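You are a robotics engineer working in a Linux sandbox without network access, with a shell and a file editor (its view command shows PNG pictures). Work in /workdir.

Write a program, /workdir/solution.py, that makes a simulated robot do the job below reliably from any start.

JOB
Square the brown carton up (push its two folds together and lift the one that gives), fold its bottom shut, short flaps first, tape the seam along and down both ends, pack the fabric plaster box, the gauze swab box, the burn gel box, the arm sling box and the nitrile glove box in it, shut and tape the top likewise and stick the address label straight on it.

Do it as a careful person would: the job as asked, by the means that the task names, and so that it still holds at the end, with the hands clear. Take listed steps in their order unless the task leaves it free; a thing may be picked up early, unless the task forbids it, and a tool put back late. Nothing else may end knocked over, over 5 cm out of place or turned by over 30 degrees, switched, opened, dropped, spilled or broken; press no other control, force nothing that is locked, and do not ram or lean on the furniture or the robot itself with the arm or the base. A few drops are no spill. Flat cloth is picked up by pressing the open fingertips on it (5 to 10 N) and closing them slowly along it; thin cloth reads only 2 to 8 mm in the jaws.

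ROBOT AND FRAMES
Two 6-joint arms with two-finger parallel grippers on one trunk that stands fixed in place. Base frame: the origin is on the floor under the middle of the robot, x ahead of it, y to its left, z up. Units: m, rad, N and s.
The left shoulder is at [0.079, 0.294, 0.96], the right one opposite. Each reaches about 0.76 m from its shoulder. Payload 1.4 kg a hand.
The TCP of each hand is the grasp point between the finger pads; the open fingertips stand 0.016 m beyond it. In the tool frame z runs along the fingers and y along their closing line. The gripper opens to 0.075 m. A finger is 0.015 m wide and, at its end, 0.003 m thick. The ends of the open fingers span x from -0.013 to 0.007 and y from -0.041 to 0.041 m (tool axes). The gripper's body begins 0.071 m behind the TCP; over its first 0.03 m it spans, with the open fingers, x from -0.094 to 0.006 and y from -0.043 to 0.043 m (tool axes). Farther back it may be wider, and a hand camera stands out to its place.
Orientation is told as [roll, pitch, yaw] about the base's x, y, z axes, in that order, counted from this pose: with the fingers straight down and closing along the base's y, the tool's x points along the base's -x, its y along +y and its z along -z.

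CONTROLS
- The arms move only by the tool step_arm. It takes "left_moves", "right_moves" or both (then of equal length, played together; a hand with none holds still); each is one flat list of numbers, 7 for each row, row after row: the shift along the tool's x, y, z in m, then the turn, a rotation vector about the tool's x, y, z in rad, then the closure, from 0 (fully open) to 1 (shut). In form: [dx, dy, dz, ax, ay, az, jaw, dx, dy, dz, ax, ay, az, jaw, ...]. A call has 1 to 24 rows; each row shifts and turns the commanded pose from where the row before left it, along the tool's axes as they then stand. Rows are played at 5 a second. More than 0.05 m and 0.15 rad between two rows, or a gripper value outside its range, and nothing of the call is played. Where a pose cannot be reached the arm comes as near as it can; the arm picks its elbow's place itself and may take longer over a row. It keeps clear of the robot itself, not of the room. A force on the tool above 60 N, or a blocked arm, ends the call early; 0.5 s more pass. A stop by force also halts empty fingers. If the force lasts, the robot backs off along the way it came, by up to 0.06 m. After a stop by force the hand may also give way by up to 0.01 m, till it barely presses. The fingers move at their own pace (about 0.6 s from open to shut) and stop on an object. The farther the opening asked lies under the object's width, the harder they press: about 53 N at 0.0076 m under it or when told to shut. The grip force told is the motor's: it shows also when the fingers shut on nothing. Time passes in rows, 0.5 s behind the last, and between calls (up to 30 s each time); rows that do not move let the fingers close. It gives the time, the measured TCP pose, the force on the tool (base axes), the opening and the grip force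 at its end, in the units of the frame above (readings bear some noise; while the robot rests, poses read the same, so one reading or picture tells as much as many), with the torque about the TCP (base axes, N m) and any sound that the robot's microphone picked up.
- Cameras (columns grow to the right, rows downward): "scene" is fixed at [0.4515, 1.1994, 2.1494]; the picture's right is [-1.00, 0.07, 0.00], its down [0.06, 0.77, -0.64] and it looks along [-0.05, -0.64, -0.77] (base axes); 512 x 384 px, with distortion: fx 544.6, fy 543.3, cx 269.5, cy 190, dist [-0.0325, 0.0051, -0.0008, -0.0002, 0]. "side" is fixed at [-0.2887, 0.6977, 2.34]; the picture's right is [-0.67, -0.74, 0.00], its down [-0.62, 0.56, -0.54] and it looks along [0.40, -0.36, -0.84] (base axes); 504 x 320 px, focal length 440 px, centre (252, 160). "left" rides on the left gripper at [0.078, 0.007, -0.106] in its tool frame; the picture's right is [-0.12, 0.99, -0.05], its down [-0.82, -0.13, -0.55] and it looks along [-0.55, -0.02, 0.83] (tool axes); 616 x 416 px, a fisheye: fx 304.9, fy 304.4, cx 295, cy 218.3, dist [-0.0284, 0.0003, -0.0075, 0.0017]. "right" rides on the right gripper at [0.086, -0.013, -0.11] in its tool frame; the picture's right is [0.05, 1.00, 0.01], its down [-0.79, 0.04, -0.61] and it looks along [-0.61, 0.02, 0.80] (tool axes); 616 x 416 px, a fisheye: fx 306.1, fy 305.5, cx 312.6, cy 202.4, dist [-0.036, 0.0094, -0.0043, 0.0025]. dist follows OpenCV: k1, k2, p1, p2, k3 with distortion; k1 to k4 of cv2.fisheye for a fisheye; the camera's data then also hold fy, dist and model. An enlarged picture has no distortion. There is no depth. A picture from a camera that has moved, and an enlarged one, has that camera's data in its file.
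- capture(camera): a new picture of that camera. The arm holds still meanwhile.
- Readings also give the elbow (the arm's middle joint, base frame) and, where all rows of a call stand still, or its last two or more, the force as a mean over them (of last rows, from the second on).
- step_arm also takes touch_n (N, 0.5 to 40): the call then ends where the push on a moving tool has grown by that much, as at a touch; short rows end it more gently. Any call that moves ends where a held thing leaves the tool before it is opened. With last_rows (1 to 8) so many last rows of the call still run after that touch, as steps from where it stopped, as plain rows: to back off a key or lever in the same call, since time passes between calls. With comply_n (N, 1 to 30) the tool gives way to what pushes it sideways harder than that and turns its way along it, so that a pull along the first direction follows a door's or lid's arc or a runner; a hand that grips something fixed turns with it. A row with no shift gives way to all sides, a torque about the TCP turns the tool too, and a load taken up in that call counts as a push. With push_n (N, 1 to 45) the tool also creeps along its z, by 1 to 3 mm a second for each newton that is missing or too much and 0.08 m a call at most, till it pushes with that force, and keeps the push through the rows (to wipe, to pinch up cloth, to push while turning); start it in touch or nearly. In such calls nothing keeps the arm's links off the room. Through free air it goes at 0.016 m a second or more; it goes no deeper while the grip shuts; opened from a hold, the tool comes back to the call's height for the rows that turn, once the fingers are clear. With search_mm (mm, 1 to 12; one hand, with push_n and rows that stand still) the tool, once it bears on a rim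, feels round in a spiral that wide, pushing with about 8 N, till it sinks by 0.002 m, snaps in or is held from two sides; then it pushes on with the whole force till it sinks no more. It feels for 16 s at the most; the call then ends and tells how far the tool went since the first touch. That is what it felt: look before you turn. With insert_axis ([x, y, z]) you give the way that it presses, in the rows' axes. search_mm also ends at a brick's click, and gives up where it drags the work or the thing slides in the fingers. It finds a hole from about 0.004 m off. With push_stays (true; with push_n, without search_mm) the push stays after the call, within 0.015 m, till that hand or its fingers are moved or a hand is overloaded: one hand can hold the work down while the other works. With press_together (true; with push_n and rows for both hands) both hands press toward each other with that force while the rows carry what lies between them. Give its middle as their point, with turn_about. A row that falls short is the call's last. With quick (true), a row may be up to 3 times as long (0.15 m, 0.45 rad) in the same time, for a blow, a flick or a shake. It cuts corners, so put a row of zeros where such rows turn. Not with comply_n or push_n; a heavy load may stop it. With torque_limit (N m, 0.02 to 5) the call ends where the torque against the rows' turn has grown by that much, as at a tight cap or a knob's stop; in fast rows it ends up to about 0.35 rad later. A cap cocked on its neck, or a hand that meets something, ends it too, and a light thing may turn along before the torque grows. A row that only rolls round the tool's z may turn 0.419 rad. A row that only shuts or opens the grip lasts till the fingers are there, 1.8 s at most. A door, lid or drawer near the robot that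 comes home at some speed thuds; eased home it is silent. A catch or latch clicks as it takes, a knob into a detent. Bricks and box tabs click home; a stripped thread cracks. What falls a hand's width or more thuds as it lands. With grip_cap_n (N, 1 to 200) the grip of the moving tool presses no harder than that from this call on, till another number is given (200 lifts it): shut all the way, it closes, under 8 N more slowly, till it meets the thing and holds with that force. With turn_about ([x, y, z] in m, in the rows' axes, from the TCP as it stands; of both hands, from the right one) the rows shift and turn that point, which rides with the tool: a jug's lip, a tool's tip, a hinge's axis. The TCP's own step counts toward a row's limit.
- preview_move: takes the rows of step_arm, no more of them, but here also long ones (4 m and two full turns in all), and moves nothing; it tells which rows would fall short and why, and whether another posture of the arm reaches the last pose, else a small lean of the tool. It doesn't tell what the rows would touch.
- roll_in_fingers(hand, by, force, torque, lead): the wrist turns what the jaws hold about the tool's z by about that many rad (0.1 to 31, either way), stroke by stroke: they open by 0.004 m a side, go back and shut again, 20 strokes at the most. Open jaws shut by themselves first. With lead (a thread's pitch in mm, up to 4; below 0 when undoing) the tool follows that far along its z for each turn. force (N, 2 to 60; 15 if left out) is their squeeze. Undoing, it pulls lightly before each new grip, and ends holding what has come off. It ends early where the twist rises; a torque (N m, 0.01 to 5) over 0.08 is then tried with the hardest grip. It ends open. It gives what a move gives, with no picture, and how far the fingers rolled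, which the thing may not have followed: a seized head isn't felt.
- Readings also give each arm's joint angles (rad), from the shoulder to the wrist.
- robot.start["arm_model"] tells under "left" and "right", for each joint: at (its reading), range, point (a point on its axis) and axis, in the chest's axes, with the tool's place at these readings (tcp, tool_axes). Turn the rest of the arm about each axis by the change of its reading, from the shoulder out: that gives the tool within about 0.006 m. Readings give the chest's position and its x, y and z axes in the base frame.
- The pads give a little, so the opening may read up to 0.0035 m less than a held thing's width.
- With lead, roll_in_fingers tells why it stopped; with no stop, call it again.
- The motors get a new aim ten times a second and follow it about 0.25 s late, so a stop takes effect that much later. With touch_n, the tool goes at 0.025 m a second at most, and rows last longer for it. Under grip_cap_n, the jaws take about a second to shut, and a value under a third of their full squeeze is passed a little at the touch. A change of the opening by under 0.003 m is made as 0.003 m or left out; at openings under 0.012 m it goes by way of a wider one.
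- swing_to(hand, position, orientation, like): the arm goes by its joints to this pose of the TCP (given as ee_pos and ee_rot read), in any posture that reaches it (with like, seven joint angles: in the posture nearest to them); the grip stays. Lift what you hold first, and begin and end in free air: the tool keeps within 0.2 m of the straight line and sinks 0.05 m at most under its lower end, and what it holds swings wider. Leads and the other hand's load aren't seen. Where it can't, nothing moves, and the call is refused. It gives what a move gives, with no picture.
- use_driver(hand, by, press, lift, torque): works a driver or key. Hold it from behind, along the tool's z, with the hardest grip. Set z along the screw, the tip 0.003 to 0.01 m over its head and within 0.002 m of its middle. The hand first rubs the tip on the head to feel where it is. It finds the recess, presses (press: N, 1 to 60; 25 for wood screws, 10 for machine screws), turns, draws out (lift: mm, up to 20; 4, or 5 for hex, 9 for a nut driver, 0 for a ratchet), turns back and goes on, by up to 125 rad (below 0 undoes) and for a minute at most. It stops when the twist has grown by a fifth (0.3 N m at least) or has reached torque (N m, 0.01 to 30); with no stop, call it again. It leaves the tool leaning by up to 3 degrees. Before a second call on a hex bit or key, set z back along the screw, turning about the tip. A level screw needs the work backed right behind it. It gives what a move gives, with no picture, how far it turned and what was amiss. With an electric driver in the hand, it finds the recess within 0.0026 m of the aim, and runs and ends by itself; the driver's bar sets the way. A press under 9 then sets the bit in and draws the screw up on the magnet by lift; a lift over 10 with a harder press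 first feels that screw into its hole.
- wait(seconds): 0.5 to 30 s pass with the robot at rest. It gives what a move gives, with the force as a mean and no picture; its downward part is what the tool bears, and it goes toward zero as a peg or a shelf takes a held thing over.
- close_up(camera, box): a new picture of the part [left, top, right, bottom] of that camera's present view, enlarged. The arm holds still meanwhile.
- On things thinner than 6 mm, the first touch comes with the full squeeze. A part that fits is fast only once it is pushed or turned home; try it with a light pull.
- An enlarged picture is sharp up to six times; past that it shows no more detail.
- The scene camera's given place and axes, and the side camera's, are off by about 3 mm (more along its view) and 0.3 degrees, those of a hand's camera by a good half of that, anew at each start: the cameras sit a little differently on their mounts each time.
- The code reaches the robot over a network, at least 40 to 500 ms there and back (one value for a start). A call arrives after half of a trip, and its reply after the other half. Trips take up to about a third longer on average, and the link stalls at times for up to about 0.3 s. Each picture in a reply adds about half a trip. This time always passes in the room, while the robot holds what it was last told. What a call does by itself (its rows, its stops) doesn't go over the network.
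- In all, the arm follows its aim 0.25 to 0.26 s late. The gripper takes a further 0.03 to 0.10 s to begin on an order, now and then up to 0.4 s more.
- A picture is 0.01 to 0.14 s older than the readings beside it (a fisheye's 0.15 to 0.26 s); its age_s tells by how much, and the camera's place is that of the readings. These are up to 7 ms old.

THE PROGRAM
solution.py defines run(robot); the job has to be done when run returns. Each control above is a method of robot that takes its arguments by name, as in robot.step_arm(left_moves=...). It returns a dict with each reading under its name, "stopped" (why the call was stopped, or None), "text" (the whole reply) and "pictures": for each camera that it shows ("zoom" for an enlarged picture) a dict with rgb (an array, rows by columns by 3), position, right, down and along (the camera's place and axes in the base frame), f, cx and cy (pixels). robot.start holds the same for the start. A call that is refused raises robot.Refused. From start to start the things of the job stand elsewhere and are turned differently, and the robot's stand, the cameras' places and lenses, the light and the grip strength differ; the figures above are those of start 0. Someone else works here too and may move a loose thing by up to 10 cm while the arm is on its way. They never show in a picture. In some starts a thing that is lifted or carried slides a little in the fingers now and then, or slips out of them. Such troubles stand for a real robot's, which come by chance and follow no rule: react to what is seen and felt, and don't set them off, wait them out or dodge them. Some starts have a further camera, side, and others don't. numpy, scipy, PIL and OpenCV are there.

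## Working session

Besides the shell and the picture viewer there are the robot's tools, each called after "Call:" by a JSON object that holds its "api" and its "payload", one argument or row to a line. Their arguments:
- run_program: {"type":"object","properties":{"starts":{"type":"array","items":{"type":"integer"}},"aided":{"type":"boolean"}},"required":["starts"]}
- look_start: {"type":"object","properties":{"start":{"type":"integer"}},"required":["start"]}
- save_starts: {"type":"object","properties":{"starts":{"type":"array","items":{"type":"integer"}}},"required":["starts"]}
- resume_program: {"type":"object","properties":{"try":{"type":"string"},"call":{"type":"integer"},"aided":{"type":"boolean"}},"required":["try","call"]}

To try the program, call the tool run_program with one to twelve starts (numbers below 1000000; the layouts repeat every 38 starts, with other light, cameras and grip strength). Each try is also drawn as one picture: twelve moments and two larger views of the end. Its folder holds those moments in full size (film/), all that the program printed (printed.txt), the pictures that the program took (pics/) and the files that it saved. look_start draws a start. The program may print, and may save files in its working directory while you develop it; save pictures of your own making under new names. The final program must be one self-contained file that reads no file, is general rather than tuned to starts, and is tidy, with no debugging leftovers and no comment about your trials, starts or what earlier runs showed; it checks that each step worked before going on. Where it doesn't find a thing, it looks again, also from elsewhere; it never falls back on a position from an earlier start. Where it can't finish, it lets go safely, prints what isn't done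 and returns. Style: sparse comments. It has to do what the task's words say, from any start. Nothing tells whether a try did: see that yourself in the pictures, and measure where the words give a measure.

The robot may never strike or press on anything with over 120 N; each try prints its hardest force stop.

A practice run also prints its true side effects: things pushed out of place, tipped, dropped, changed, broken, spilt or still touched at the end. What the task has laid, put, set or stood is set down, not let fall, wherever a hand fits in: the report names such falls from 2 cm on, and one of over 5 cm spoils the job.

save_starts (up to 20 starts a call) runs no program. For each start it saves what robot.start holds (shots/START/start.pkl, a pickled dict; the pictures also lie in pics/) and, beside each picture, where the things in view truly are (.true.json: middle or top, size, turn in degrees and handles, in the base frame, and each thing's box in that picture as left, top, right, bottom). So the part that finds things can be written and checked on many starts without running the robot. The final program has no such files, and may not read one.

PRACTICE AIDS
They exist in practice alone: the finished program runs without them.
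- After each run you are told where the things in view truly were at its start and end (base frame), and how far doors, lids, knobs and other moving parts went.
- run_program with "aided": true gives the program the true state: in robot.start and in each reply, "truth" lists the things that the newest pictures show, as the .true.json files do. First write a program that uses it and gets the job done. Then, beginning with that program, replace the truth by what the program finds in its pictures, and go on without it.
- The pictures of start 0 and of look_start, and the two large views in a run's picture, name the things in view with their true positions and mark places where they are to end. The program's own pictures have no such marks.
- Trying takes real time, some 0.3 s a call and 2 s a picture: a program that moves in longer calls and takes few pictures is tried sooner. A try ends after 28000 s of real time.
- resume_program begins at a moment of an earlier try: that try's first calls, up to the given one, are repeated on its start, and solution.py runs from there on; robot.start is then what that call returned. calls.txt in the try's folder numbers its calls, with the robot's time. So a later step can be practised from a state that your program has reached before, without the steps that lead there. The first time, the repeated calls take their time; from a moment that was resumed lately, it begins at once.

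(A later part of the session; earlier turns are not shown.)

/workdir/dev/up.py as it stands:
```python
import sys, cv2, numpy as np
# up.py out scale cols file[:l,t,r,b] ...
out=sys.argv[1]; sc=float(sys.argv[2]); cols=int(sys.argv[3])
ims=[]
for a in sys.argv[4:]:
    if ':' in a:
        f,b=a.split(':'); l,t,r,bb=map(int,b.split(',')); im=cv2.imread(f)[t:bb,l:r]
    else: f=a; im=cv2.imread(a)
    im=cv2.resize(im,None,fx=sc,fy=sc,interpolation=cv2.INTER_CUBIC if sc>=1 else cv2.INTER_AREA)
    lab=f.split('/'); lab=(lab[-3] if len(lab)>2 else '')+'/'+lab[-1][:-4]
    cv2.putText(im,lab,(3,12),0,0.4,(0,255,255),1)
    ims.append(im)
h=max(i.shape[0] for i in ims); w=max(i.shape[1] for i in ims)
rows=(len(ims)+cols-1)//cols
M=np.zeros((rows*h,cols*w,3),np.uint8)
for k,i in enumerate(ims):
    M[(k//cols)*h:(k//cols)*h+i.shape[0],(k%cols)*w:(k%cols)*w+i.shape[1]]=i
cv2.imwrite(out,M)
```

```bash
cd /workdir && python3 - <<'E'
import pickle, json, glob, numpy as np
np.set_printoptions(precision=2,suppress=True,linewidth=200)
names=set()
for i in range(38):
    s=pickle.load(open(f'shots/{i}/start.pkl','rb'))
    T={}
    for f in glob.glob(f'shots/{i}/pics/*.true.json'):
        for t in json.load(open(f))['things']: T[t['name']]=t
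    names|=set(T)
    c=T.get('brown carton',{}); l=T.get('address label',{}); b=T.get('brown carton back wall')
    print(i,c.get('centre'),c.get('yaw'),b and b['now'],c.get('size'),'lab',l.get('centre'),l.get('yaw'),'cam',s['pictures']['scene']['position'],int(s['pictures']['scene']['f']),int('side' in s['pictures']))
print(names)
E
```

```text
0 [0.415, 0.091, 0.74] -69.0 178.0 [0.22, 0.101, 0.004] lab [0.546, 0.411, 0.813] -58.0 cam [0.45 1.2  2.15] 544 1
1 [0.449, -0.013, 0.733] -83.0 178.0 [0.22, 0.101, 0.004] lab [0.621, 0.225, 0.806] -75.0 cam [0.54 0.62 1.63] 475 1
2 [0.466, 0.009, 0.737] -114.0 178.0 [0.22, 0.101, 0.004] lab [0.612, 0.279, 0.809] -98.0 cam [0.46 0.99 1.77] 528 1
3 [0.437, -0.109, 0.736] -103.0 178.0 [0.22, 0.101, 0.004] lab [0.615, 0.102, 0.809] -103.0 cam [0.18 0.43 1.71] 528 1
4 [0.399, 0.068, 0.748] -91.0 None [0.22, 0.101, 0.004] lab [0.531, 0.31, 0.821] -91.0 cam [0.66 0.87 1.8 ] 482 1
5 [0.34, 0.115, 0.743] -87.0 178.0 [0.22, 0.101, 0.004] lab [0.48, 0.331, 0.816] -84.0 cam [0.02 0.76 1.43] 528 1
6 [0.426, 0.04, 0.748] -86.0 178.0 [0.22, 0.101, 0.004] lab [0.537, 0.292, 0.821] -86.0 cam [0.45 0.74 1.44] 459 1
7 None None 178.0 None lab [0.644, 0.067, 0.816] -105.0 cam [0.05 1.01 2.19] 533 1
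8 [0.467, 0.027, 0.748] -87.0 178.0 [0.22, 0.101, 0.004] lab [0.616, 0.325, 0.822] -79.0 cam [0.53 0.72 1.61] 372 1
9 None None 178.0 None lab [0.593, 0.217, 0.824] -95.0 cam [-0.13 -0.45  1.7 ] 397 1
10 None None None None lab [0.578, 0.542, 0.819] -71.0 cam [ 0.15 -0.41  1.69] 528 1
11 [0.425, -0.102, 0.746] -105.0 178.0 [0.22, 0.101, 0.004] lab [0.609, 0.102, 0.819] -105.0 cam [0.07 0.46 1.69] 523 1
12 [0.399, 0.133, 0.74] -89.0 None [0.22, 0.101, 0.004] lab [0.519, 0.381, 0.813] -89.0 cam [0.5  1.07 1.62] 544 1
13 [0.464, 0.102, 0.738] -91.0 None [0.22, 0.101, 0.004] lab [0.61, 0.323, 0.812] -110.0 cam [0.64 1.07 1.58] 518 1
14 [0.453, 0.15, 0.739] -88.0 178.0 [0.22, 0.101, 0.004] lab [0.571, 0.399, 0.812] -88.0 cam [0.64 0.55 1.66] 433 1
15 None None 178.0 None lab [0.566, 0.481, 0.808] -79.0 cam [0.57 0.68 1.66] 327 1
16 [0.454, 0.234, 0.751] -91.0 178.0 [0.22, 0.101, 0.004] lab [0.574, 0.424, 0.824] -109.0 cam [0.61 0.92 1.4 ] 391 1
17 [0.366, 0.037, 0.737] -86.0 178.0 [0.22, 0.101, 0.004] lab [0.522, 0.248, 0.81] -90.0 cam [0.56 0.73 1.51] 502 1
18 [0.392, 0.218, 0.747] -71.0 178.0 [0.22, 0.101, 0.004] lab [0.501, 0.555, 0.82] -49.0 cam [-0.25  0.89  1.8 ] 513 1
19 [0.376, -0.001, 0.743] -98.0 178.0 [0.22, 0.101, 0.004] lab [0.574, 0.154, 0.816] -75.0 cam [0.18 0.49 1.73] 505 1
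20 [0.451, 0.09, 0.741] -80.0 None [0.22, 0.101, 0.004] lab [0.532, 0.353, 0.814] -80.0 cam [0.11 0.61 1.51] 450 1
21 [0.421, -0.008, 0.737] -103.0 178.0 [0.22, 0.101, 0.004] lab [0.503, 0.191, 0.81] -103.0 cam [0.34 0.6  1.66] 366 1
22 [0.374, -0.124, 0.74] -80.0 178.0 [0.22, 0.101, 0.004] lab [0.654, 0.164, 0.813] -92.0 cam [1.08 1.02 2.13] 518 1
23 [0.382, 0.077, 0.739] -76.0 None [0.22, 0.101, 0.004] lab [0.498, 0.399, 0.812] -96.0 cam [0.   0.71 1.42] 462 1
24 [0.518, 0.137, 0.744] -90.0 None [0.22, 0.101, 0.004] lab [0.628, 0.336, 0.817] -75.0 cam [0.1  0.69 1.47] 523 1
25 [0.427, 0.103, 0.739] -83.0 178.0 [0.22, 0.101, 0.004] lab [0.516, 0.403, 0.812] -56.0 cam [ 0.09 -0.52  1.67] 398 1
26 [0.501, 0.252, 0.735] -82.0 178.0 [0.22, 0.101, 0.004] lab [0.552, 0.501, 0.807] -81.0 cam [0.52 0.68 1.7 ] 390 1
27 [0.306, 0.167, 0.735] -62.0 178.0 [0.22, 0.101, 0.004] lab [0.488, 0.469, 0.808] -61.0 cam [0.43 0.92 1.5 ] 382 1
28 [0.436, -0.022, 0.746] -102.0 178.0 [0.22, 0.101, 0.004] lab [0.611, 0.191, 0.82] -102.0 cam [0.5  0.67 1.56] 465 1
29 [0.449, 0.21, 0.734] -76.0 178.0 [0.22, 0.101, 0.004] lab [0.513, 0.478, 0.807] -76.0 cam [0.36 0.95 1.5 ] 398 1
30 [0.361, -0.005, 0.746] -88.0 178.0 [0.22, 0.101, 0.004] lab [0.66, 0.171, 0.819] -98.0 cam [0.83 0.81 1.88] 523 1
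31 [0.48, 0.177, 0.752] -83.0 178.0 [0.22, 0.101, 0.004] lab [0.576, 0.435, 0.825] -83.0 cam [0.53 0.67 1.68] 399 1
32 None None 178.0 None lab [0.573, 0.251, 0.809] -91.0 cam [0.64 0.62 1.48] 335 1
33 [0.418, -0.03, 0.749] -96.0 178.0 [0.22, 0.101, 0.004] lab [0.638, 0.149, 0.822] -68.0 cam [0.12 0.54 1.66] 316 1
34 [0.406, 0.084, 0.736] -85.0 178.0 [0.22, 0.101, 0.004] lab [0.515, 0.399, 0.808] -84.0 cam [0.02 0.   1.49] 278 1
35 [0.508, 0.161, 0.75] -75.0 178.0 [0.22, 0.101, 0.004] lab [0.667, 0.426, 0.823] -89.0 cam [0.75 0.77 1.53] 411 1
36 [0.477, 0.045, 0.746] -96.0 178.0 [0.22, 0.101, 0.004] lab [0.736, 0.262, 0.819] -88.0 cam [0.12 0.44 1.74] 505 1
37 [0.316, 0.093, 0.737] -88.0 None [0.22, 0.101, 0.004] lab [0.498, 0.38, 0.809] -83.0 cam [0.11 1.   1.66] 523 1
{'brown carton left bottom flap', 'nitrile glove box', 'address label', 'brown carton front top flap', 'arm sling box', 'brown carton back top flap', 'brown carton right bottom flap', 'label feeder', 'brown carton front bottom flap', 'brown carton left wall', 'brown carton right top flap', 'brown carton inside', 'brown carton right wall', 'brown carton left top flap', 'brown carton back wall', 'carton leaflet', 'brown carton', 'fabric plaster box', 'red tape gun', 'gauze swab box', 'brown carton back bottom flap', 'burn gel box'}
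```

```bash
cd /workdir && python3 - <<'E'
import pickle, json, glob, numpy as np
seen={}
for i in range(38):
    T={}
    for f in glob.glob(f'shots/{i}/pics/*.true.json'):
        for t in json.load(open(f))['things']: T[t['name']]=t
    for n in T:
        if n in('red tape gun','label feeder','carton leaflet') or 'right' in n:
            seen[n]=seen.get(n,0)+1
            t=dict(T[n]); t.pop('box',None)
            if seen[n]<5: print(i,t)
print(seen)
E
python3 dev/up.py view/b.png 2 2 shots/34/pics/000_scene.png shots/9/pics/000_scene.png shots/3/pics/000_scene.png shots/25/pics/000_scene.png
```

```text
1 {'name': 'red tape gun', 'centre': [0.537, -0.319, 0.76], 'size': [0.307, 0.125, 0.058], 'yaw': -4.0, 'tilt': 0, 'foot_top_z': [0.731, 0.789], 'handles': [[0.442, -0.329, 0.76]]}
1 {'name': 'brown carton right bottom flap', 'centre': [0.386, -0.207, 0.735], 'handles': [[0.354, -0.186, 0.734]], 'moves': 'turns', 'axis': [-0.12, 0.99, -0.03], 'pivot': [0.424, -0.202, 0.735], 'now': -0.0, 'shut_open': [90.0, 0.0]}
1 {'name': 'brown carton right wall', 'centre': [0.471, -0.197, 0.735], 'moves': 'turns', 'axis': [-0.99, -0.12, 0.0], 'pivot': [0.462, -0.122, 0.734], 'now': 2.0, 'shut_open': [90.0, 0.0]}
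2 {'name': 'red tape gun', 'centre': [0.5, -0.33, 0.763], 'size': [0.307, 0.125, 0.058], 'yaw': -53.0, 'tilt': 0, 'foot_top_z': [0.734, 0.792], 'handles': [[0.429, -0.266, 0.763]]}
2 {'name': 'brown carton right wall', 'centre': [0.391, -0.161, 0.738], 'moves': 'turns', 'axis': [-0.92, 0.4, 0.0], 'pivot': [0.422, -0.092, 0.738], 'now': 2.0, 'shut_open': [90.0, 0.0]}
2 {'name': 'brown carton right bottom flap', 'centre': [0.314, -0.127, 0.738], 'handles': [[0.296, -0.093, 0.738]], 'moves': 'turns', 'axis': [0.4, 0.92, -0.03], 'pivot': [0.349, -0.142, 0.738], 'now': -0.0, 'shut_open': [90.0, 0.0]}
3 {'name': 'red tape gun', 'centre': [0.395, -0.467, 0.763], 'size': [0.307, 0.125, 0.058], 'yaw': -53.0, 'tilt': 0, 'foot_top_z': [0.734, 0.792], 'handles': [[0.325, -0.403, 0.763]]}
4 {'name': 'red tape gun', 'centre': [0.412, -0.28, 0.775], 'size': [0.307, 0.125, 0.058], 'yaw': 10.0, 'tilt': 0, 'foot_top_z': [0.746, 0.804], 'handles': [[0.323, -0.313, 0.775]]}
4 {'name': 'label feeder', 'centre': [0.566, 0.309, 0.784], 'size': [0.12, 0.118, 0.075], 'yaw': -91.0, 'tilt': 0, 'foot_top_z': [0.746, 0.821]}
4 {'name': 'brown carton right bottom flap', 'centre': [0.309, -0.115, 0.75], 'handles': [[0.28, -0.09, 0.75]], 'moves': 'turns', 'axis': [0.03, 1.0, -0.03], 'pivot': [0.347, -0.116, 0.75], 'now': -0.0, 'shut_open': [90.0, 0.0]}
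5 {'name': 'label feeder', 'centre': [0.515, 0.335, 0.779], 'size': [0.12, 0.118, 0.075], 'yaw': -84.0, 'tilt': 0, 'foot_top_z': [0.741, 0.816]}
7 {'name': 'brown carton right bottom flap', 'centre': [0.332, -0.296, 0.746], 'handles': [[0.309, -0.265, 0.745]], 'moves': 'turns', 'axis': [0.25, 0.97, -0.03], 'pivot': [0.369, -0.305, 0.746], 'now': -0.0, 'shut_open': [90.0, 0.0]}
7 {'name': 'brown carton right wall', 'centre': [0.414, -0.317, 0.746], 'moves': 'turns', 'axis': [-0.97, 0.25, 0.0], 'pivot': [0.433, -0.245, 0.745], 'now': 2.0, 'shut_open': [90.0, 0.0]}
12 {'name': 'label feeder', 'centre': [0.554, 0.382, 0.776], 'size': [0.12, 0.118, 0.075], 'yaw': -89.0, 'tilt': 0, 'foot_top_z': [0.738, 0.813]}
13 {'name': 'label feeder', 'centre': [0.643, 0.311, 0.774], 'size': [0.12, 0.118, 0.075], 'yaw': -110.0, 'tilt': 0, 'foot_top_z': [0.737, 0.812]}
17 {'name': 'brown carton right wall', 'centre': [0.379, -0.148, 0.739], 'moves': 'turns', 'axis': [-1.0, -0.07, 0.0], 'pivot': [0.373, -0.073, 0.738], 'now': 2.0, 'shut_open': [90.0, 0.0]}
19 {'name': 'brown carton right top flap', 'centre': [0.434, -0.196, 0.745], 'handles': [[0.464, -0.2, 0.745]], 'moves': 'turns', 'axis': [-0.14, -0.99, 0.03], 'pivot': [0.397, -0.191, 0.745], 'now': -0.0, 'shut_open': [90.0, 0.0]}
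23 {'name': 'carton leaflet', 'centre': [0.674, 0.097, 0.87], 'size': [0.42, 0.193, 0.265], 'yaw': -77.0, 'tilt': 0, 'foot_top_z': [0.737, 1.002]}
{'red tape gun': 28, 'brown carton right bottom flap': 16, 'brown carton right wall': 12, 'label feeder': 15, 'brown carton right top flap': 1, 'carton leaflet': 1}
```

View /workdir/view/b.png

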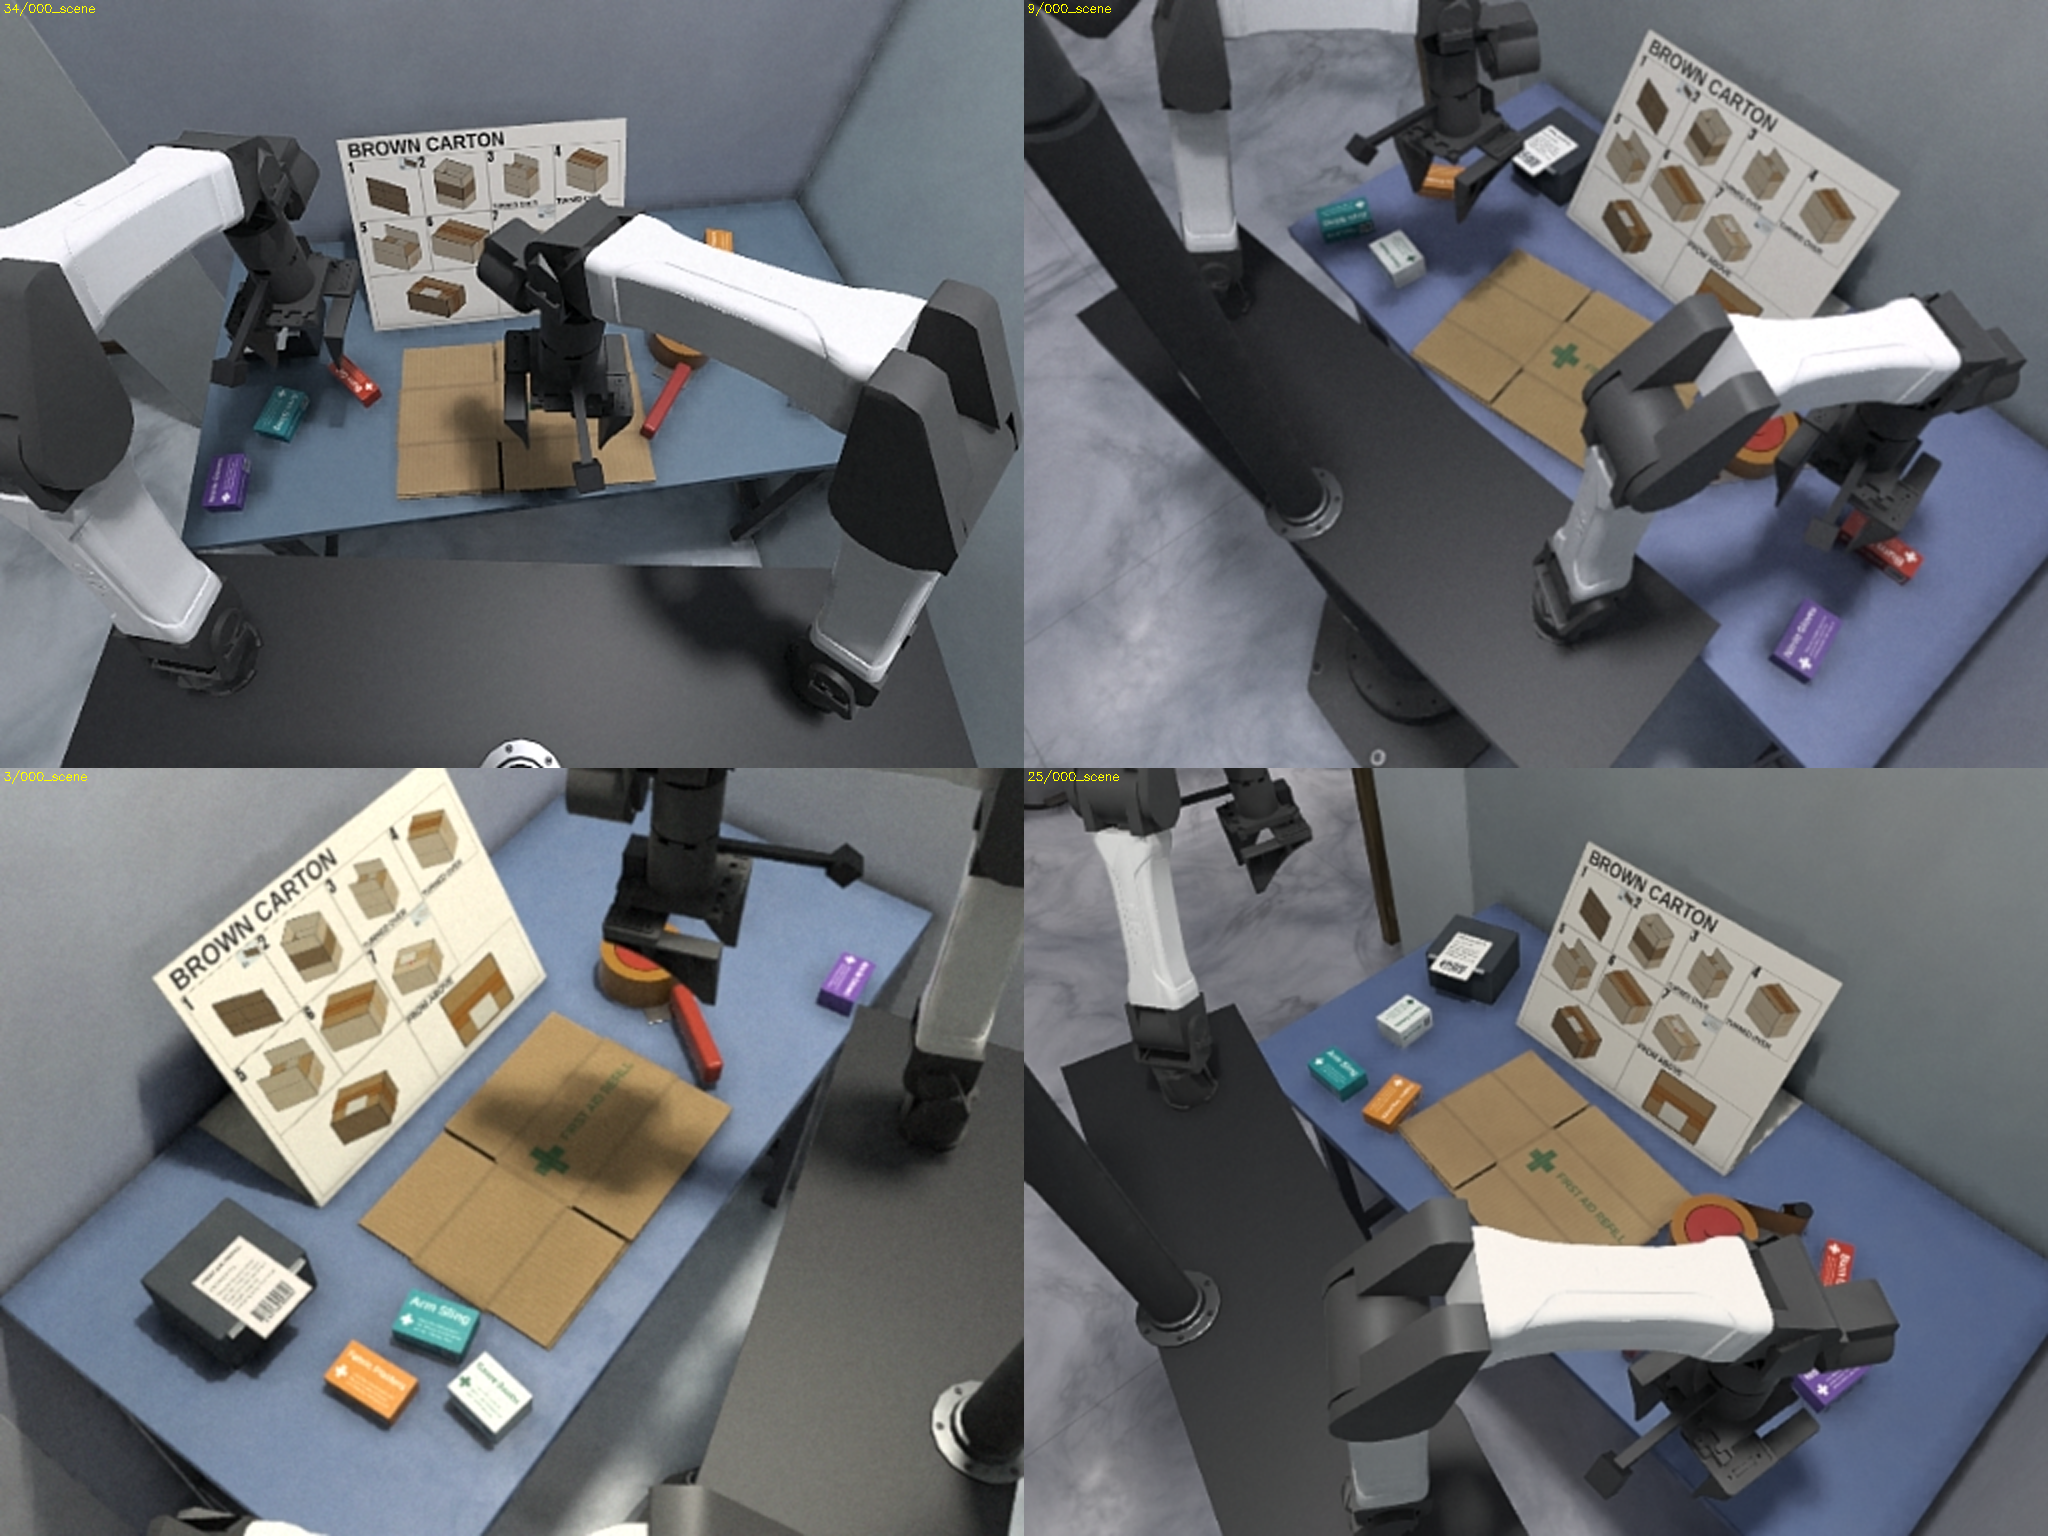

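```bash
cd /workdir && cat > solution.py <<'E'
import numpy as np, pickle, os, sys, time
from scipy.spatial.transform import Rotation as Ro
R0=np.diag([-1.,1,-1])
def rpy(R): return list(Ro.from_matrix(R@R0).as_euler('xyz'))
def mat(r): return Ro.from_euler('xyz',r).as_matrix()@R0
def run(robot):
    print(os.getcwd(), [a for a in dir(robot) if not a.startswith('_')])
    r=robot.close_up(camera='scene',box=[70,0,280,220]); print(r['text']); print({k:{a:(b if a!='rgb' else b.shape) for a,b in v.items()} for k,v in r['pictures'].items()})
    r=robot.step_arm(left_moves=[0,0,0,0,0,0,0]); print(r['text'], r['pictures'].keys(), r.keys())
    print([t['name'] for t in r['truth']] if isinstance(r.get('truth'),list) else r.get('truth'))
    r=robot.swing_to(hand='left',position=[0.42,-0.1,0.98],orientation=[0,-0.5,-0.35]); print(r['text'])
    r=robot.capture(camera='left'); print(r['text'])
    r=robot.close_up(camera='left',box=[150,0,470,300]);print({k:{a:(b if a!='rgb' else b.shape) for a,b in v.items()} for k,v in r['pictures'].items()})
    r=robot.swing_to(hand='right',position=[0.42,-0.47,0.98],orientation=[0,0.3,-0.6]); print(r['text'])
    r=robot.capture(camera='right')
    r=robot.close_up(camera='right',box=[150,0,470,300])
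    for i in range(3):
        r=robot.step_arm(right_moves=[0,0,0,0,0,0,0]); print(r['t'],r['right_ee_pos'],r['right_ee_rot'],r['right_wrist_force'])
    for i in range(2):
        r=robot.step_arm(right_moves=[0,0.02,0,0,0,0,0]*2); print(r['t'],r['right_ee_pos'],r['right_ee_rot'],r['right_wrist_force'])
        r=robot.step_arm(right_moves=[0,-0.02,0,0,0,0,0]*2); print(r['t'],r['right_ee_pos'],r['right_ee_rot'],r['right_wrist_force'])
    r=robot.preview_move(right_moves=[0,0,-0.4,0,0,0,0]); print(r)
E
```

```text
(no output)
```

Call:
{"api": "run_program", "payload": {
  "starts": [3],
  "aided": true
}}

```text
start 3: the program crashed; ended at 3 s after 6 calls; force stops 0; side effects: none; picture: runs/003_start3/film.png
truly, at the start (base frame, m): brown carton middle [0.437, -0.109, 0.736], turned -103.0 degrees; fabric plaster box middle [0.482, 0.125, 0.746], turned 171.0 degrees; brown carton inside top [0.394, -0.099, 0.813], turned -103.0 degrees; gauze swab box middle [0.368, 0.096, 0.752], turned 158.0 degrees; burn gel box middle [0.388, -0.652, 0.748], turned -19.0 degrees; arm sling box middle [0.45, 0.047, 0.748], turned -178.0 degrees; nitrile glove box middle [0.184, -0.568, 0.749], turned 81.0 degrees; address label middle [0.615, 0.102, 0.809], turned -103.0 degrees; brown carton back bottom flap middle [0.318, -0.235, 0.745], turned to 0.0 degrees (shut 90.0, open 0.0); brown carton back wall middle [0.404, -0.255, 0.745], turned to 178.0 degrees (shut 90.0, open 0.0); brown carton back top flap middle [0.491, -0.275, 0.745], turned to 0.0 degrees (shut 90.0, open 0.0); brown carton front bottom flap middle [0.351, -0.089, 0.736], turned to 0.0 degrees (shut 90.0, open 0.0); brown carton left bottom flap middle [0.362, -0.056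, 0.743], turned to 0.0 degrees (shut 90.0, open 0.0); red tape gun middle [0.395, -0.467, 0.763], turned -53.0 degrees; brown carton left wall middle [0.445, -0.075, 0.743], turned to 2.0 degrees (shut 90.0, open 0.0); brown carton front top flap middle [0.524, -0.129, 0.736], turned to 0.0 degrees (shut 90.0, open 0.0)
truly, at the end (base frame, m): brown carton middle [0.437, -0.109, 0.736], turned -103.0 degrees; fabric plaster box middle [0.482, 0.125, 0.746], turned 171.0 degrees; brown carton inside top [0.394, -0.099, 0.813], turned -103.0 degrees; gauze swab box middle [0.368, 0.096, 0.752], turned 158.0 degrees; burn gel box middle [0.388, -0.652, 0.748], turned -19.0 degrees; arm sling box middle [0.45, 0.047, 0.748], turned -178.0 degrees; nitrile glove box middle [0.184, -0.568, 0.749], turned 81.0 degrees; address label middle [0.615, 0.102, 0.809], turned -103.0 degrees; brown carton left wall middle [0.445, -0.075, 0.743], turned to 2.0 degrees (shut 90.0, open 0.0); brown carton left bottom flap middle [0.362, -0.056, 0.743], turned to 0.0 degrees (shut 90.0, open 0.0); brown carton front bottom flap middle [0.351, -0.089, 0.736], turned to 0.0 degrees (shut 90.0, open 0.0); brown carton left top flap middle [0.528, -0.093, 0.743], turned to 0.0 degrees (shut 90.0, open 0.0); brown carton front top flap middle [0.524, -0.129, 0.736], turned to 0.0 degrees (shut 90.0, open 0.0); brown carton back wall middle [0.404, -0.255, 0.745], turned to 178.0 degrees (shut 90.0, open 0.0); brown carton back bottom flap middle [0.318, -0.235, 0.745], turned to 0.0 degrees (shut 90.0, open 0.0); brown carton back top flap middle [0.491, -0.275, 0.745], turned to 0.0 degrees (shut 90.0, open 0.0)
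truly, parts that move: brown carton back bottom flap turns from 90 (shut) to 0 (open) degrees: 0 at the start, 0 to 0 on the way, 0 at the end; brown carton back wall turns from 90 (shut) to 0 (open) degrees: 178 at the start, 178 to 178 on the way, 178 at the end; brown carton back top flap turns from 90 (shut) to 0 (open) degrees: 0 at the start, 0 to 0 on the way, 0 at the end; brown carton front bottom flap turns from 90 (shut) to 0 (open) degrees: 0 at the start, 0 to 0 on the way, 0 at the end; brown carton left bottom flap turns from 90 (shut) to 0 (open) degrees: 0 at the start, 0 to 0 on the way, 0 at the end; brown carton left wall turns from 90 (shut) to 0 (open) degrees: 2 at the start, 2 to 2 on the way, 2 at the end; brown carton front top flap turns from 90 (shut) to 0 (open) degrees: 0 at the start, 0 to 0 on the way, 0 at the end; brown carton left top flap turns from 90 (shut) to 0 (open) degrees: 0 at the start, 0 to 0 on the way, 0 at the end
0.0, 1.0]] dict_keys([]) dict_keys(['stopped', 'text', 't', 'left_ee_pos', 'left_ee_rot', 'left_wrist_force', 'left_mean force', 'left_moment', 'left_gripper_width', 'left_finger_force', 'left_joint angles', 'left_elbow', 'right_ee_pos', 'right_ee_rot', 'right_wrist_force', 'right_mean force', 'right_moment', 'right_gripper_width', 'right_finger_force', 'right_joint angles', 'right_elbow', "left joints allow a turn about the tool's z of", 'chest position', 'chest axes', 'truth', 'pictures'])
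['brown carton', 'fabric plaster box', 'brown carton inside', 'gauze swab box', 'burn gel box', 'arm sling box', 'nitrile glove box', 'address label', 'brown carton back bottom flap', 'brown carton back wall', 'brown carton back top flap', 'brown carton front bottom flap', 'brown carton left bottom flap', 'red tape gun', 'brown carton left wall', 'brown carton front top flap']
t: 2.6
left_ee_pos: [0.4158, -0.1036, 0.9886]
left_ee_rot: [-0.014, -0.518, -0.361]
left_wrist_force: [-0.8, 0.9, 0.0]
left_moment: [-0.03, 0.02, -0.05]
left_gripper_width: 0.075
left_finger_force: 0.0
left_joint angles: [0.885, 0.998, 0.0, 0.325, 1.353, 1.81, 0.464]
left_elbow: [0.2129, 0.1129, 1.1031]
right_ee_pos: [0.2922, -0.2639, 1.024]
right_ee_rot: [0.008, -0.002, 0.0]
right_wrist_force: [0.1, -0.2, 0.4]
right_moment: [0.0, -0.04, 0.0]
right_gripper_width: 0.075
right_finger_force: 0.1
right_joint angles: [0.124, 0.033, 0.0, 1.614, 1.489, 1.562, 0.124]
right_elbow: [0.089, -0.2961, 1.224]
chest position: [-0.0001, -0.0, 0.9602]
chest axes: [[1.0, -0.0001, 0.0], [0.0001, 1.0, 0.0], [0.0, 0.0, 1.0]]
taken
{'zoom': {'position': array([ 0.3063, -0.0519,  1.0428]), 'right': array([ 0.391 ,  0.9189, -0.0515]), 'down': array([ 0.419 , -0.128 ,  0.8989]), 'along': array([ 0.8195, -0.3731, -0.4351]), 'f': 400.8, 'cx': 302.4, 'cy': 438.9, 'age_s': 0.188, 'rgb': (616, 616, 3)}}
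Traceback (most recent call last):
  File "solution.py", line 14, in run
    r=robot.swing_to(hand='right',position=[0.42,-0.47,0.98],orientation=[0,0.3,-0.6]); print(r['text'])
Refused: it found no way there; nothing moved
```

```bash
cd /workdir; ls -R runs/003_start3 | head -60; cat runs/003_start3/calls.txt | cut -c1-200; head -c 2600 runs/003_start3/printed.txt
```

```text
runs/003_start3:
calls.txt
film
film.png
pics
printed.txt
solution.py

runs/003_start3/film:
00_0s.png
01_0s.png
02_0s.png
03_0s.png
04_0s.png
05_0s.png
06_3s.png
07_3s.png
08_3s.png
09_3s.png
10_3s.png
11_3s.png

runs/003_start3/pics:
000_left.json
000_left.png
000_right.json
000_right.png
000_scene.json
000_scene.png
000_side.json
000_side.png
001_zoom.json
001_zoom.png
004_left.json
004_left.png
005_zoom.json
005_zoom.png
1 0.1 s close_up
2 0.9 s step_arm
3 2.6 s swing_to
4 2.6 s capture
5 2.7 s close_up
/workdir/runs/003_start3 ['Refused', 'start']
1.75 times; it has an f, cx and cy of its own
{'zoom': {'position': array([0.1783, 0.4278, 1.7144]), 'right': array([-0.9199, -0.3922,  0.    ]), 'down': array([-0.3248,  0.7619, -0.5604]), 'along': array([ 0.2198, -0.5155, -0.8282]), 'f': 924.7, 'cx': 414.9, 'cy': 346.9, 'age_s': 0.073, 'rgb': (384, 512, 3)}}
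t: 0.9
left_ee_pos: [0.2993, 0.3981, 0.971]
left_ee_rot: [0.009, 0.014, 0.002]
left_wrist_force: [-0.1, -0.6, -0.5]
left_mean force: [-0.31, -0.14, -0.15]
left_moment: [0.03, 0.01, -0.02]
left_gripper_width: 0.075
left_finger_force: 0.0
left_joint angles: [-0.328, 0.115, 0.0, 1.742, 1.295, 1.583, -0.326]
left_elbow: [0.1081, 0.316, 1.2219]
right_ee_pos: [0.2923, -0.2638, 1.024]
right_ee_rot: [0.008, -0.002, 0.0]
right_wrist_force: [0.6, -0.8, 0.6]
right_mean force: [-0.11, 0.05, -0.21]
right_moment: [0.01, 0.0, 0.0]
right_gripper_width: 0.075
right_finger_force: 0.1
right_joint angles: [0.124, 0.033, 0.0, 1.614, 1.489, 1.562, 0.124]
right_elbow: [0.089, -0.2961, 1.224]
left joints allow a turn about the tool's z of: [1.745, -2.443]
chest position: [-0.0001, -0.0, 0.9602]
chest axes: [[1.0, 0.0, 0.0], [0.0, 1.0, 0.0], [0.0, 0.0, 1.0]] dict_keys([]) dict_keys(['stopped', 'text', 't', 'left_ee_pos', 'left_ee_rot', 'left_wrist_force', 'left_mean force', 'left_moment', 'left_gripper_width', 'left_finger_force', 'left_joint angles', 'left_elbow', 'right_ee_pos', 'right_ee_rot', 'right_wrist_force', 'right_mean force', 'right_moment', 'right_gripper_width', 'right_finger_force', 'right_joint angles', 'right_elbow', "left joints allow a turn about the tool's z of", 'chest position', 'chest axes', 'truth', 'pictures'])
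['brown carton', 'fabric plaster box', 'brown carton inside', 'gauze swab box', 'burn gel box', 'arm sling box', 'nitrile glove box', 'address label', 'brown carton back bottom flap', 'brown carton back wall', 'brown carton back top flap', 'brown carton front bottom flap', 'brown carton left bottom flap', 'red tape gun', 'brown carton left wall', 'brown carton front top flap']
t: 2.6
left_ee_pos: [0.4158, -0.1036, 0.9886]
left_ee_rot: [-0.014, -0.518, -0.361]
left_wrist_force: [-0.8, 0.9, 0.0]
left_moment: [-0.03, 0.02, -0.05]
left_gripper_width: 0.075
left_finger_force: 0.0
left_joint angles: [0.885, 0.998, 0.0, 0.325, 1.353, 1.81, 0.464]
left_elbow: [0.2129, 0.1129, 1.1031]
right_ee_pos: [0.2922, -0.2639, 1.024]
right_ee_rot: [0.008, -0.002, 0.0]
right_wrist_force: [0.1, -0.2, 0.4]
right_moment: [0.0, -0.04, 0.0]
right_gripper_width: 0.075
right_finger_force: 0.1
right_joint angles: [0.124, 0.03
```

```bash
cd /workdir && python3 dev/up.py view/a.png 1 2 runs/003_start3/pics/004_left.png runs/003_start3/pics/005_zoom.png
```

```text
(no output)
```

View /workdir/view/a.png

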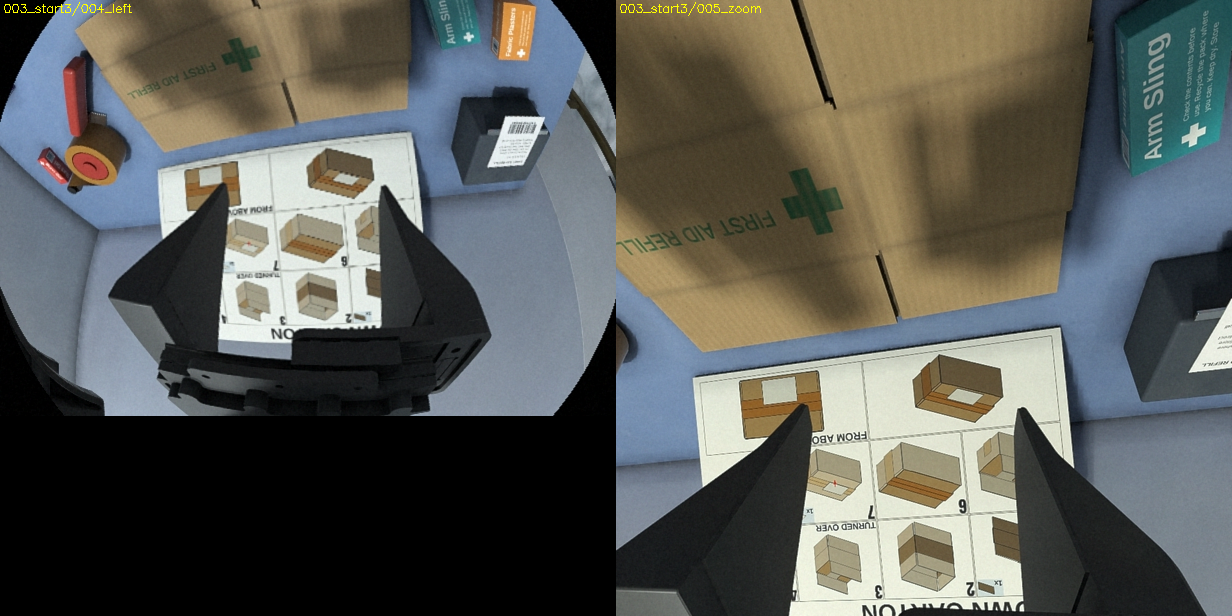

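```bash
cd /workdir && python3 - <<'E'
import pickle, numpy as np
from scipy.spatial.transform import Rotation as Ro
np.set_printoptions(precision=4,suppress=True,linewidth=200)
for st in (0,3,7):
  s=pickle.load(open(f'shots/{st}/start.pkl','rb'))
  for h in('left','right'):
    m=s['arm_model'][h]
    q=np.array([0,0,0,0,0,np.pi/2,0]); R=np.eye(3); t=np.zeros(3); P=[];A=[]
    for i in range(7):
        a=np.array(m['axis'][i]);p=np.array(m['point'][i])
        P.append(R@p+t);A.append(R@a)
        r=Ro.from_rotvec(a*(q[i]-m['at'][i])).as_matrix()
        t=R@(p-r@p)+t; R=R@r
    if st==0: print(np.hstack([P,A]))
    print(h,R@m['tcp']+t,(R@np.array(m['tool_axes']).T).T.ravel())
E
```

```text
[[ 0.06    0.3    -0.0409  0.      0.     -1.    ]
 [ 0.08    0.2999  0.      0.      1.0001  0.    ]
 [ 0.08    0.2999  0.      0.      0.      0.    ]
 [ 0.08    0.3     0.264   0.      1.0001  0.    ]
 [ 0.02    0.3     0.509   0.      1.0001  0.    ]
 [-0.0194  0.3     0.583  -1.      0.     -0.0002]
 [ 0.02    0.3     0.6183  0.0002 -0.     -1.    ]]
left [0.064  0.3    0.7493] [ 1.     -0.0001  0.0002  0.      1.     -0.     -0.0002  0.      1.    ]
[[ 0.06   -0.3    -0.0409  0.      0.      1.    ]
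 [ 0.08   -0.3     0.     -0.      1.      0.    ]
 [ 0.08   -0.3     0.      0.      0.      0.    ]
 [ 0.08   -0.2999  0.264  -0.      1.      0.    ]
 [ 0.02   -0.2999  0.509  -0.      1.      0.    ]
 [-0.0195 -0.3001  0.583   1.      0.     -0.    ]
 [ 0.02   -0.3     0.6183  0.     -0.      1.    ]]
right [ 0.064  -0.3     0.7494] [ 1.      0.0001 -0.     -0.0001  1.      0.      0.     -0.      1.    ]
left [0.0641 0.2999 0.7493] [ 1.     -0.      0.0001  0.      1.      0.     -0.0001 -0.      1.    ]
right [ 0.0641 -0.3     0.7492] [ 1.      0.0001  0.0001 -0.0001  1.      0.0001 -0.0001 -0.0001  1.    ]
left [0.0639 0.3    0.7494] [ 1.      0.0002  0.0001 -0.0001  1.     -0.     -0.0001  0.      1.    ]
right [ 0.0641 -0.3     0.7493] [ 1.      0.0001 -0.0003 -0.      1.     -0.      0.0002  0.      1.    ]
```

```bash
cd /workdir && cat > dev/kin.py <<'E'
import numpy as np
from scipy.spatial.transform import Rotation as Ro
np.set_printoptions(precision=4,suppress=True,linewidth=200)
R0=np.diag([-1.,1,-1])
A=np.array
def rpy(R): return [float(v) for v in Ro.from_matrix(R@R0).as_euler('xyz')]
def mat(r): return Ro.from_euler('xyz',r).as_matrix()@R0
def rot(axis,a): return Ro.from_rotvec(unit(axis)*a).as_matrix()
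def unit(v): v=A(v,float); return v/np.linalg.norm(v)
def frame(z,x):
    z=unit(z); x=unit(A(x,float)-z*np.dot(x,z)); return np.column_stack([x,np.cross(z,x),z])
LO=A([-2.58,-1.535,0.035,-1.535,-1.535,-2.059]); HI=A([2.58,2.059,3.054,1.535,1.535,2.059])
def ik(hand,p,R):
    w=A(p)-R@A([0.044,0,0.1663])-A([0.06,0.3 if hand=='left' else -0.3,0.96])
    q1=np.arctan2(w[1],w[0]); M=rot([0,0,1],-q1)@R
    q5=np.arcsin(np.clip(-M[1,2],-1,1)); th=np.arctan2(M[0,2],M[2,2])%(2*np.pi); q6=np.arctan2(M[1,0],M[1,1])
    if th>1.75*np.pi: th-=2*np.pi
    x=np.hypot(w[0],w[1])-0.02-0.074*np.sin(th); z=w[2]-0.074*np.cos(th)
    l1,l2=0.264,0.25224; d=np.hypot(x,z); c=(d*d-l1*l1-l2*l2)/(2*l1*l2)
    e=np.arccos(np.clip(c,-1,1)); q2=np.arctan2(x,z)-np.arctan2(l2*np.sin(e),l1+l2*np.cos(e)); q3=e+0.24017
    q=A([q1,q2,q3,th-q2-q3,q5,q6])
    m=min((q-LO).min(),(HI-q).min(),(l1+l2-d)*10)
    return q,m
E
cat > solution.py <<'E'
import sys; sys.path.insert(0,'/workdir/dev')
from kin import *
def run(robot):
    T={t['name']:t for t in robot.start['truth']}
    st=robot.start
    cam={}
    for h in('left','right'):
        R=mat(st[h+'_ee_rot']); c=st['pictures'][h]
        cam[h]=(R.T@(c['position']-st[h+'_ee_pos']),R.T@np.column_stack([c['right'],c['down'],c['along']]),c)
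    def look(h,p,o,tgt,rad):
        print(h,p,o,ik(h,p,mat(o)))
        try: r=robot.swing_to(hand=h,position=[float(v) for v in p],orientation=o)
        except robot.Refused as e: print(e); return
        R=mat(r[h+'_ee_rot']); cp=r[h+'_ee_pos']+R@cam[h][0]; CR=R@cam[h][1]; c=cam[h][2]
        print(A(r[h+'_ee_pos'])-p,A(r[h+'_ee_rot'])-o, r[h+'_joint angles'])
        for tg,ra in zip(tgt,rad):
            v=CR.T@(A(tg)-cp); th=np.arctan2(np.hypot(*v[:2]),v[2]); uv=A([c['cx'],c['cy']])+c['f']*th*unit(v[:2]); k=c['f']*ra/np.linalg.norm(v)
            b=[int(max(0,uv[0]-k)),int(max(0,uv[1]-k)),int(min(616,uv[0]+k)),int(min(416,uv[1]+k))]
            try: robot.close_up(camera=h,box=b)
            except robot.Refused as e: print(e,b)
    g=A(T['red tape gun']['centre'])
    look('right',g+[0.14,0,0.14],[0,-0.2,0],[g],[0.16])
    look('right',g+[0,0.1,0.12],[0,-0.6,-1.9],[g],[0.15])
    look('right',g+[-0.05,-0.1,0.12],[0,-0.6,0.9],[g],[0.15])
    look('left',A([0.45,-0.2,1.07]),[0,-0.9,-0.3],[[0.62,-0.24,0.88]],[0.2])
    l=A(T['address label']['centre'])
    look('left',l+[-0.1,0.05,0.08],[0,-0.9,-0.6],[l],[0.09])
    for i in range(3):
        r=robot.step_arm(right_moves=[0,0,0,0,0,0,0]); print(r['t'],r['right_ee_pos'],r['right_ee_rot'],r['right_wrist_force'])
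    for i in range(2):
        r=robot.step_arm(right_moves=[0,0.02,0,0,0,0,0]*2); print(r['t'],r['right_ee_pos'],r['right_ee_rot'],r['right_wrist_force'])
        r=robot.step_arm(right_moves=[0,-0.02,0,0,0,0,0]*2); print(r['t'],r['right_ee_pos'],r['right_ee_rot'],r['right_wrist_force'])
    r=robot.preview_move(right_moves=[0,0,-0.4,0,0,0,0]); print(r['text'])
E
```

```text
(no output)
```

Call:
{"api": "run_program", "payload": {
  "starts": [3],
  "aided": true
}}

```text
start 3: the program ran to its end; ended at 13 s after 17 calls; force stops 0; side effects: none; picture: runs/004_start3/film.png
truly, at the start (base frame, m): brown carton middle [0.437, -0.109, 0.736], turned -103.0 degrees; fabric plaster box middle [0.482, 0.125, 0.746], turned 171.0 degrees; brown carton inside top [0.394, -0.099, 0.813], turned -103.0 degrees; gauze swab box middle [0.368, 0.096, 0.752], turned 158.0 degrees; burn gel box middle [0.388, -0.652, 0.748], turned -19.0 degrees; arm sling box middle [0.45, 0.047, 0.748], turned -178.0 degrees; nitrile glove box middle [0.184, -0.568, 0.749], turned 81.0 degrees; address label middle [0.615, 0.102, 0.809], turned -103.0 degrees; brown carton back bottom flap middle [0.318, -0.235, 0.745], turned to 0.0 degrees (shut 90.0, open 0.0); brown carton back wall middle [0.404, -0.255, 0.745], turned to 178.0 degrees (shut 90.0, open 0.0); brown carton back top flap middle [0.491, -0.275, 0.745], turned to 0.0 degrees (shut 90.0, open 0.0); brown carton front bottom flap middle [0.351, -0.089, 0.736], turned to 0.0 degrees (shut 90.0, open 0.0); brown carton left bottom flap middle [0.362, -0.056, 0.743], turned to 0.0 degrees (shut 90.0, open 0.0); red tape gun middle [0.395, -0.467, 0.763], turned -53.0 degrees; brown carton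 left wall middle [0.445, -0.075, 0.743], turned to 2.0 degrees (shut 90.0, open 0.0); brown carton front top flap middle [0.524, -0.129, 0.736], turned to 0.0 degrees (shut 90.0, open 0.0)
truly, at the end (base frame, m): brown carton middle [0.437, -0.109, 0.736], turned -103.0 degrees; fabric plaster box middle [0.482, 0.125, 0.746], turned 171.0 degrees; brown carton inside top [0.394, -0.099, 0.813], turned -103.0 degrees; gauze swab box middle [0.368, 0.096, 0.752], turned 158.0 degrees; burn gel box middle [0.388, -0.652, 0.748], turned -19.0 degrees; arm sling box middle [0.45, 0.047, 0.748], turned -178.0 degrees; nitrile glove box middle [0.184, -0.568, 0.749], turned 81.0 degrees; address label middle [0.615, 0.102, 0.809], turned -103.0 degrees; red tape gun middle [0.395, -0.467, 0.763], turned -53.0 degrees; label feeder middle [0.649, 0.094, 0.772], turned -103.0 degrees; brown carton left wall middle [0.445, -0.075, 0.743], turned to 2.0 degrees (shut 90.0, open 0.0); brown carton left top flap middle [0.528, -0.093, 0.743], turned to 0.0 degrees (shut 90.0, open 0.0); brown carton left bottom flap middle [0.362, -0.056, 0.743], turned to 0.0 degrees (shut 90.0, open 0.0); brown carton right wall middle [0.396, -0.29, 0.739], turned to 2.0 degrees (shut 90.0, open 0.0); brown carton front top flap middle [0.524, -0.129, 0.736], turned to 0.0 degrees (shut 90.0, open 0.0); brown carton right bottom flap middle [0.314, -0.27, 0.739], turned to -0.0 degrees (shut 90.0, open 0.0)
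truly, parts that move: brown carton back bottom flap turns from 90 (shut) to 0 (open) degrees: 0 at the start, 0 to 0 on the way, 0 at the end; brown carton back wall turns from 90 (shut) to 0 (open) degrees: 178 at the start, 178 to 178 on the way, 178 at the end; brown carton back top flap turns from 90 (shut) to 0 (open) degrees: 0 at the start, 0 to 0 on the way, 0 at the end; brown carton front bottom flap turns from 90 (shut) to 0 (open) degrees: 0 at the start, 0 to 0 on the way, 0 at the end; brown carton left bottom flap turns from 90 (shut) to 0 (open) degrees: 0 at the start, 0 to 0 on the way, 0 at the end; brown carton left wall turns from 90 (shut) to 0 (open) degrees: 2 at the start, 2 to 2 on the way, 2 at the end; brown carton front top flap turns from 90 (shut) to 0 (open) degrees: 0 at the start, 0 to 0 on the way, 0 at the end; brown carton left top flap turns from 90 (shut) to 0 (open) degrees: 0 at the start, 0 to 0 on the way, 0 at the end
right [ 0.535 -0.467  0.903] [0, -0.2, 0] (array([-0.3316,  1.1164,  0.4071,  1.4288, -0.0647, -0.3254]), np.float64(0.017955167602503597))
[-0.0004 -0.0008  0.0009] [-0.003  0.002 -0.009] [-0.332, 1.126, 0.0, 0.384, 1.443, 1.511, -0.318]
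right [ 0.395 -0.367  0.883] [0, -0.6, -1.9] (array([-0.0354,  0.429 ,  1.7147,  1.1935,  0.571 ,  1.9222]), np.float64(0.13677293674235935))
[ 0.0019  0.0001 -0.0022] [-0.014  0.005  0.003] [-0.038, 0.447, 0.0, 1.696, 1.201, 2.133, 1.922]
right [ 0.345 -0.567  0.883] [0, -0.6, 0.9] (array([-0.897 ,  0.5862,  1.4719,  1.2358, -0.5827, -1.8427]), np.float64(0.21626688130085836))
[-0.0022  0.0016  0.0012] [ 0.007  0.01  -0.005] [-0.894, 0.576, 0.0, 1.48, 1.237, 0.998, -1.836]
left [ 0.45 -0.2   1.07] [0, -0.9, -0.3] (array([-1.015 ,  1.0117,  0.2402,  1.1291, -0.5393, -0.4949]), np.float64(-0.5208383339780842))
it found no way there; nothing moved
left [0.515 0.152 0.889] [0, -0.9, -0.6] (array([-0.2383,  0.3491,  2.019 , -0.0937,  0.2809,  0.231 ]), np.float64(1.0350086537246415))
[0.0043 0.0007 0.0106] [ 0.021 -0.022 -0.014] [0.236, 0.333, 0.0, 2.009, -0.093, 1.293, -0.236]
7.7 [0.3425, -0.5655, 0.8841] [0.007, -0.59, 0.894] [-0.5, 0.6, -1.3]
8.5 [0.3425, -0.5655, 0.8841] [0.007, -0.59, 0.894] [-0.7, 1.8, -0.6]
9.2 [0.3425, -0.5655, 0.8841] [0.007, -0.59, 0.894] [-0.2, 1.0, -0.2]
10.2 [0.3135, -0.541, 0.8802] [0.018, -0.594, 0.888] [1.2, -1.4, -0.5]
11.2 [0.3427, -0.5671, 0.8836] [-0.01, -0.587, 0.908] [-1.1, 1.4, 0.0]
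12.1 [0.3136, -0.5414, 0.8802] [0.016, -0.593, 0.89] [1.1, -1.7, 0.2]
13.1 [0.3424, -0.569, 0.8849] [-0.01, -0.588, 0.907] [-1.3, 1.9, 1.0]
right hand would fall short: row 1 (row 1: joint 4 at its end (1 is at the shoulder); short by 0.331 m and 0.0 rad; no clear posture reaches the last pose from here)
```

```bash
cd /workdir && ls runs/004_start3/pics; python3 dev/up.py view/a.png 1 2 runs/004_start3/pics/*zoom.png
```

```text
000_left.json
000_left.png
000_right.json
000_right.png
000_scene.json
000_scene.png
000_side.json
000_side.png
002_zoom.json
002_zoom.png
004_zoom.json
004_zoom.png
007_zoom.json
007_zoom.png
010_zoom.json
010_zoom.png
```

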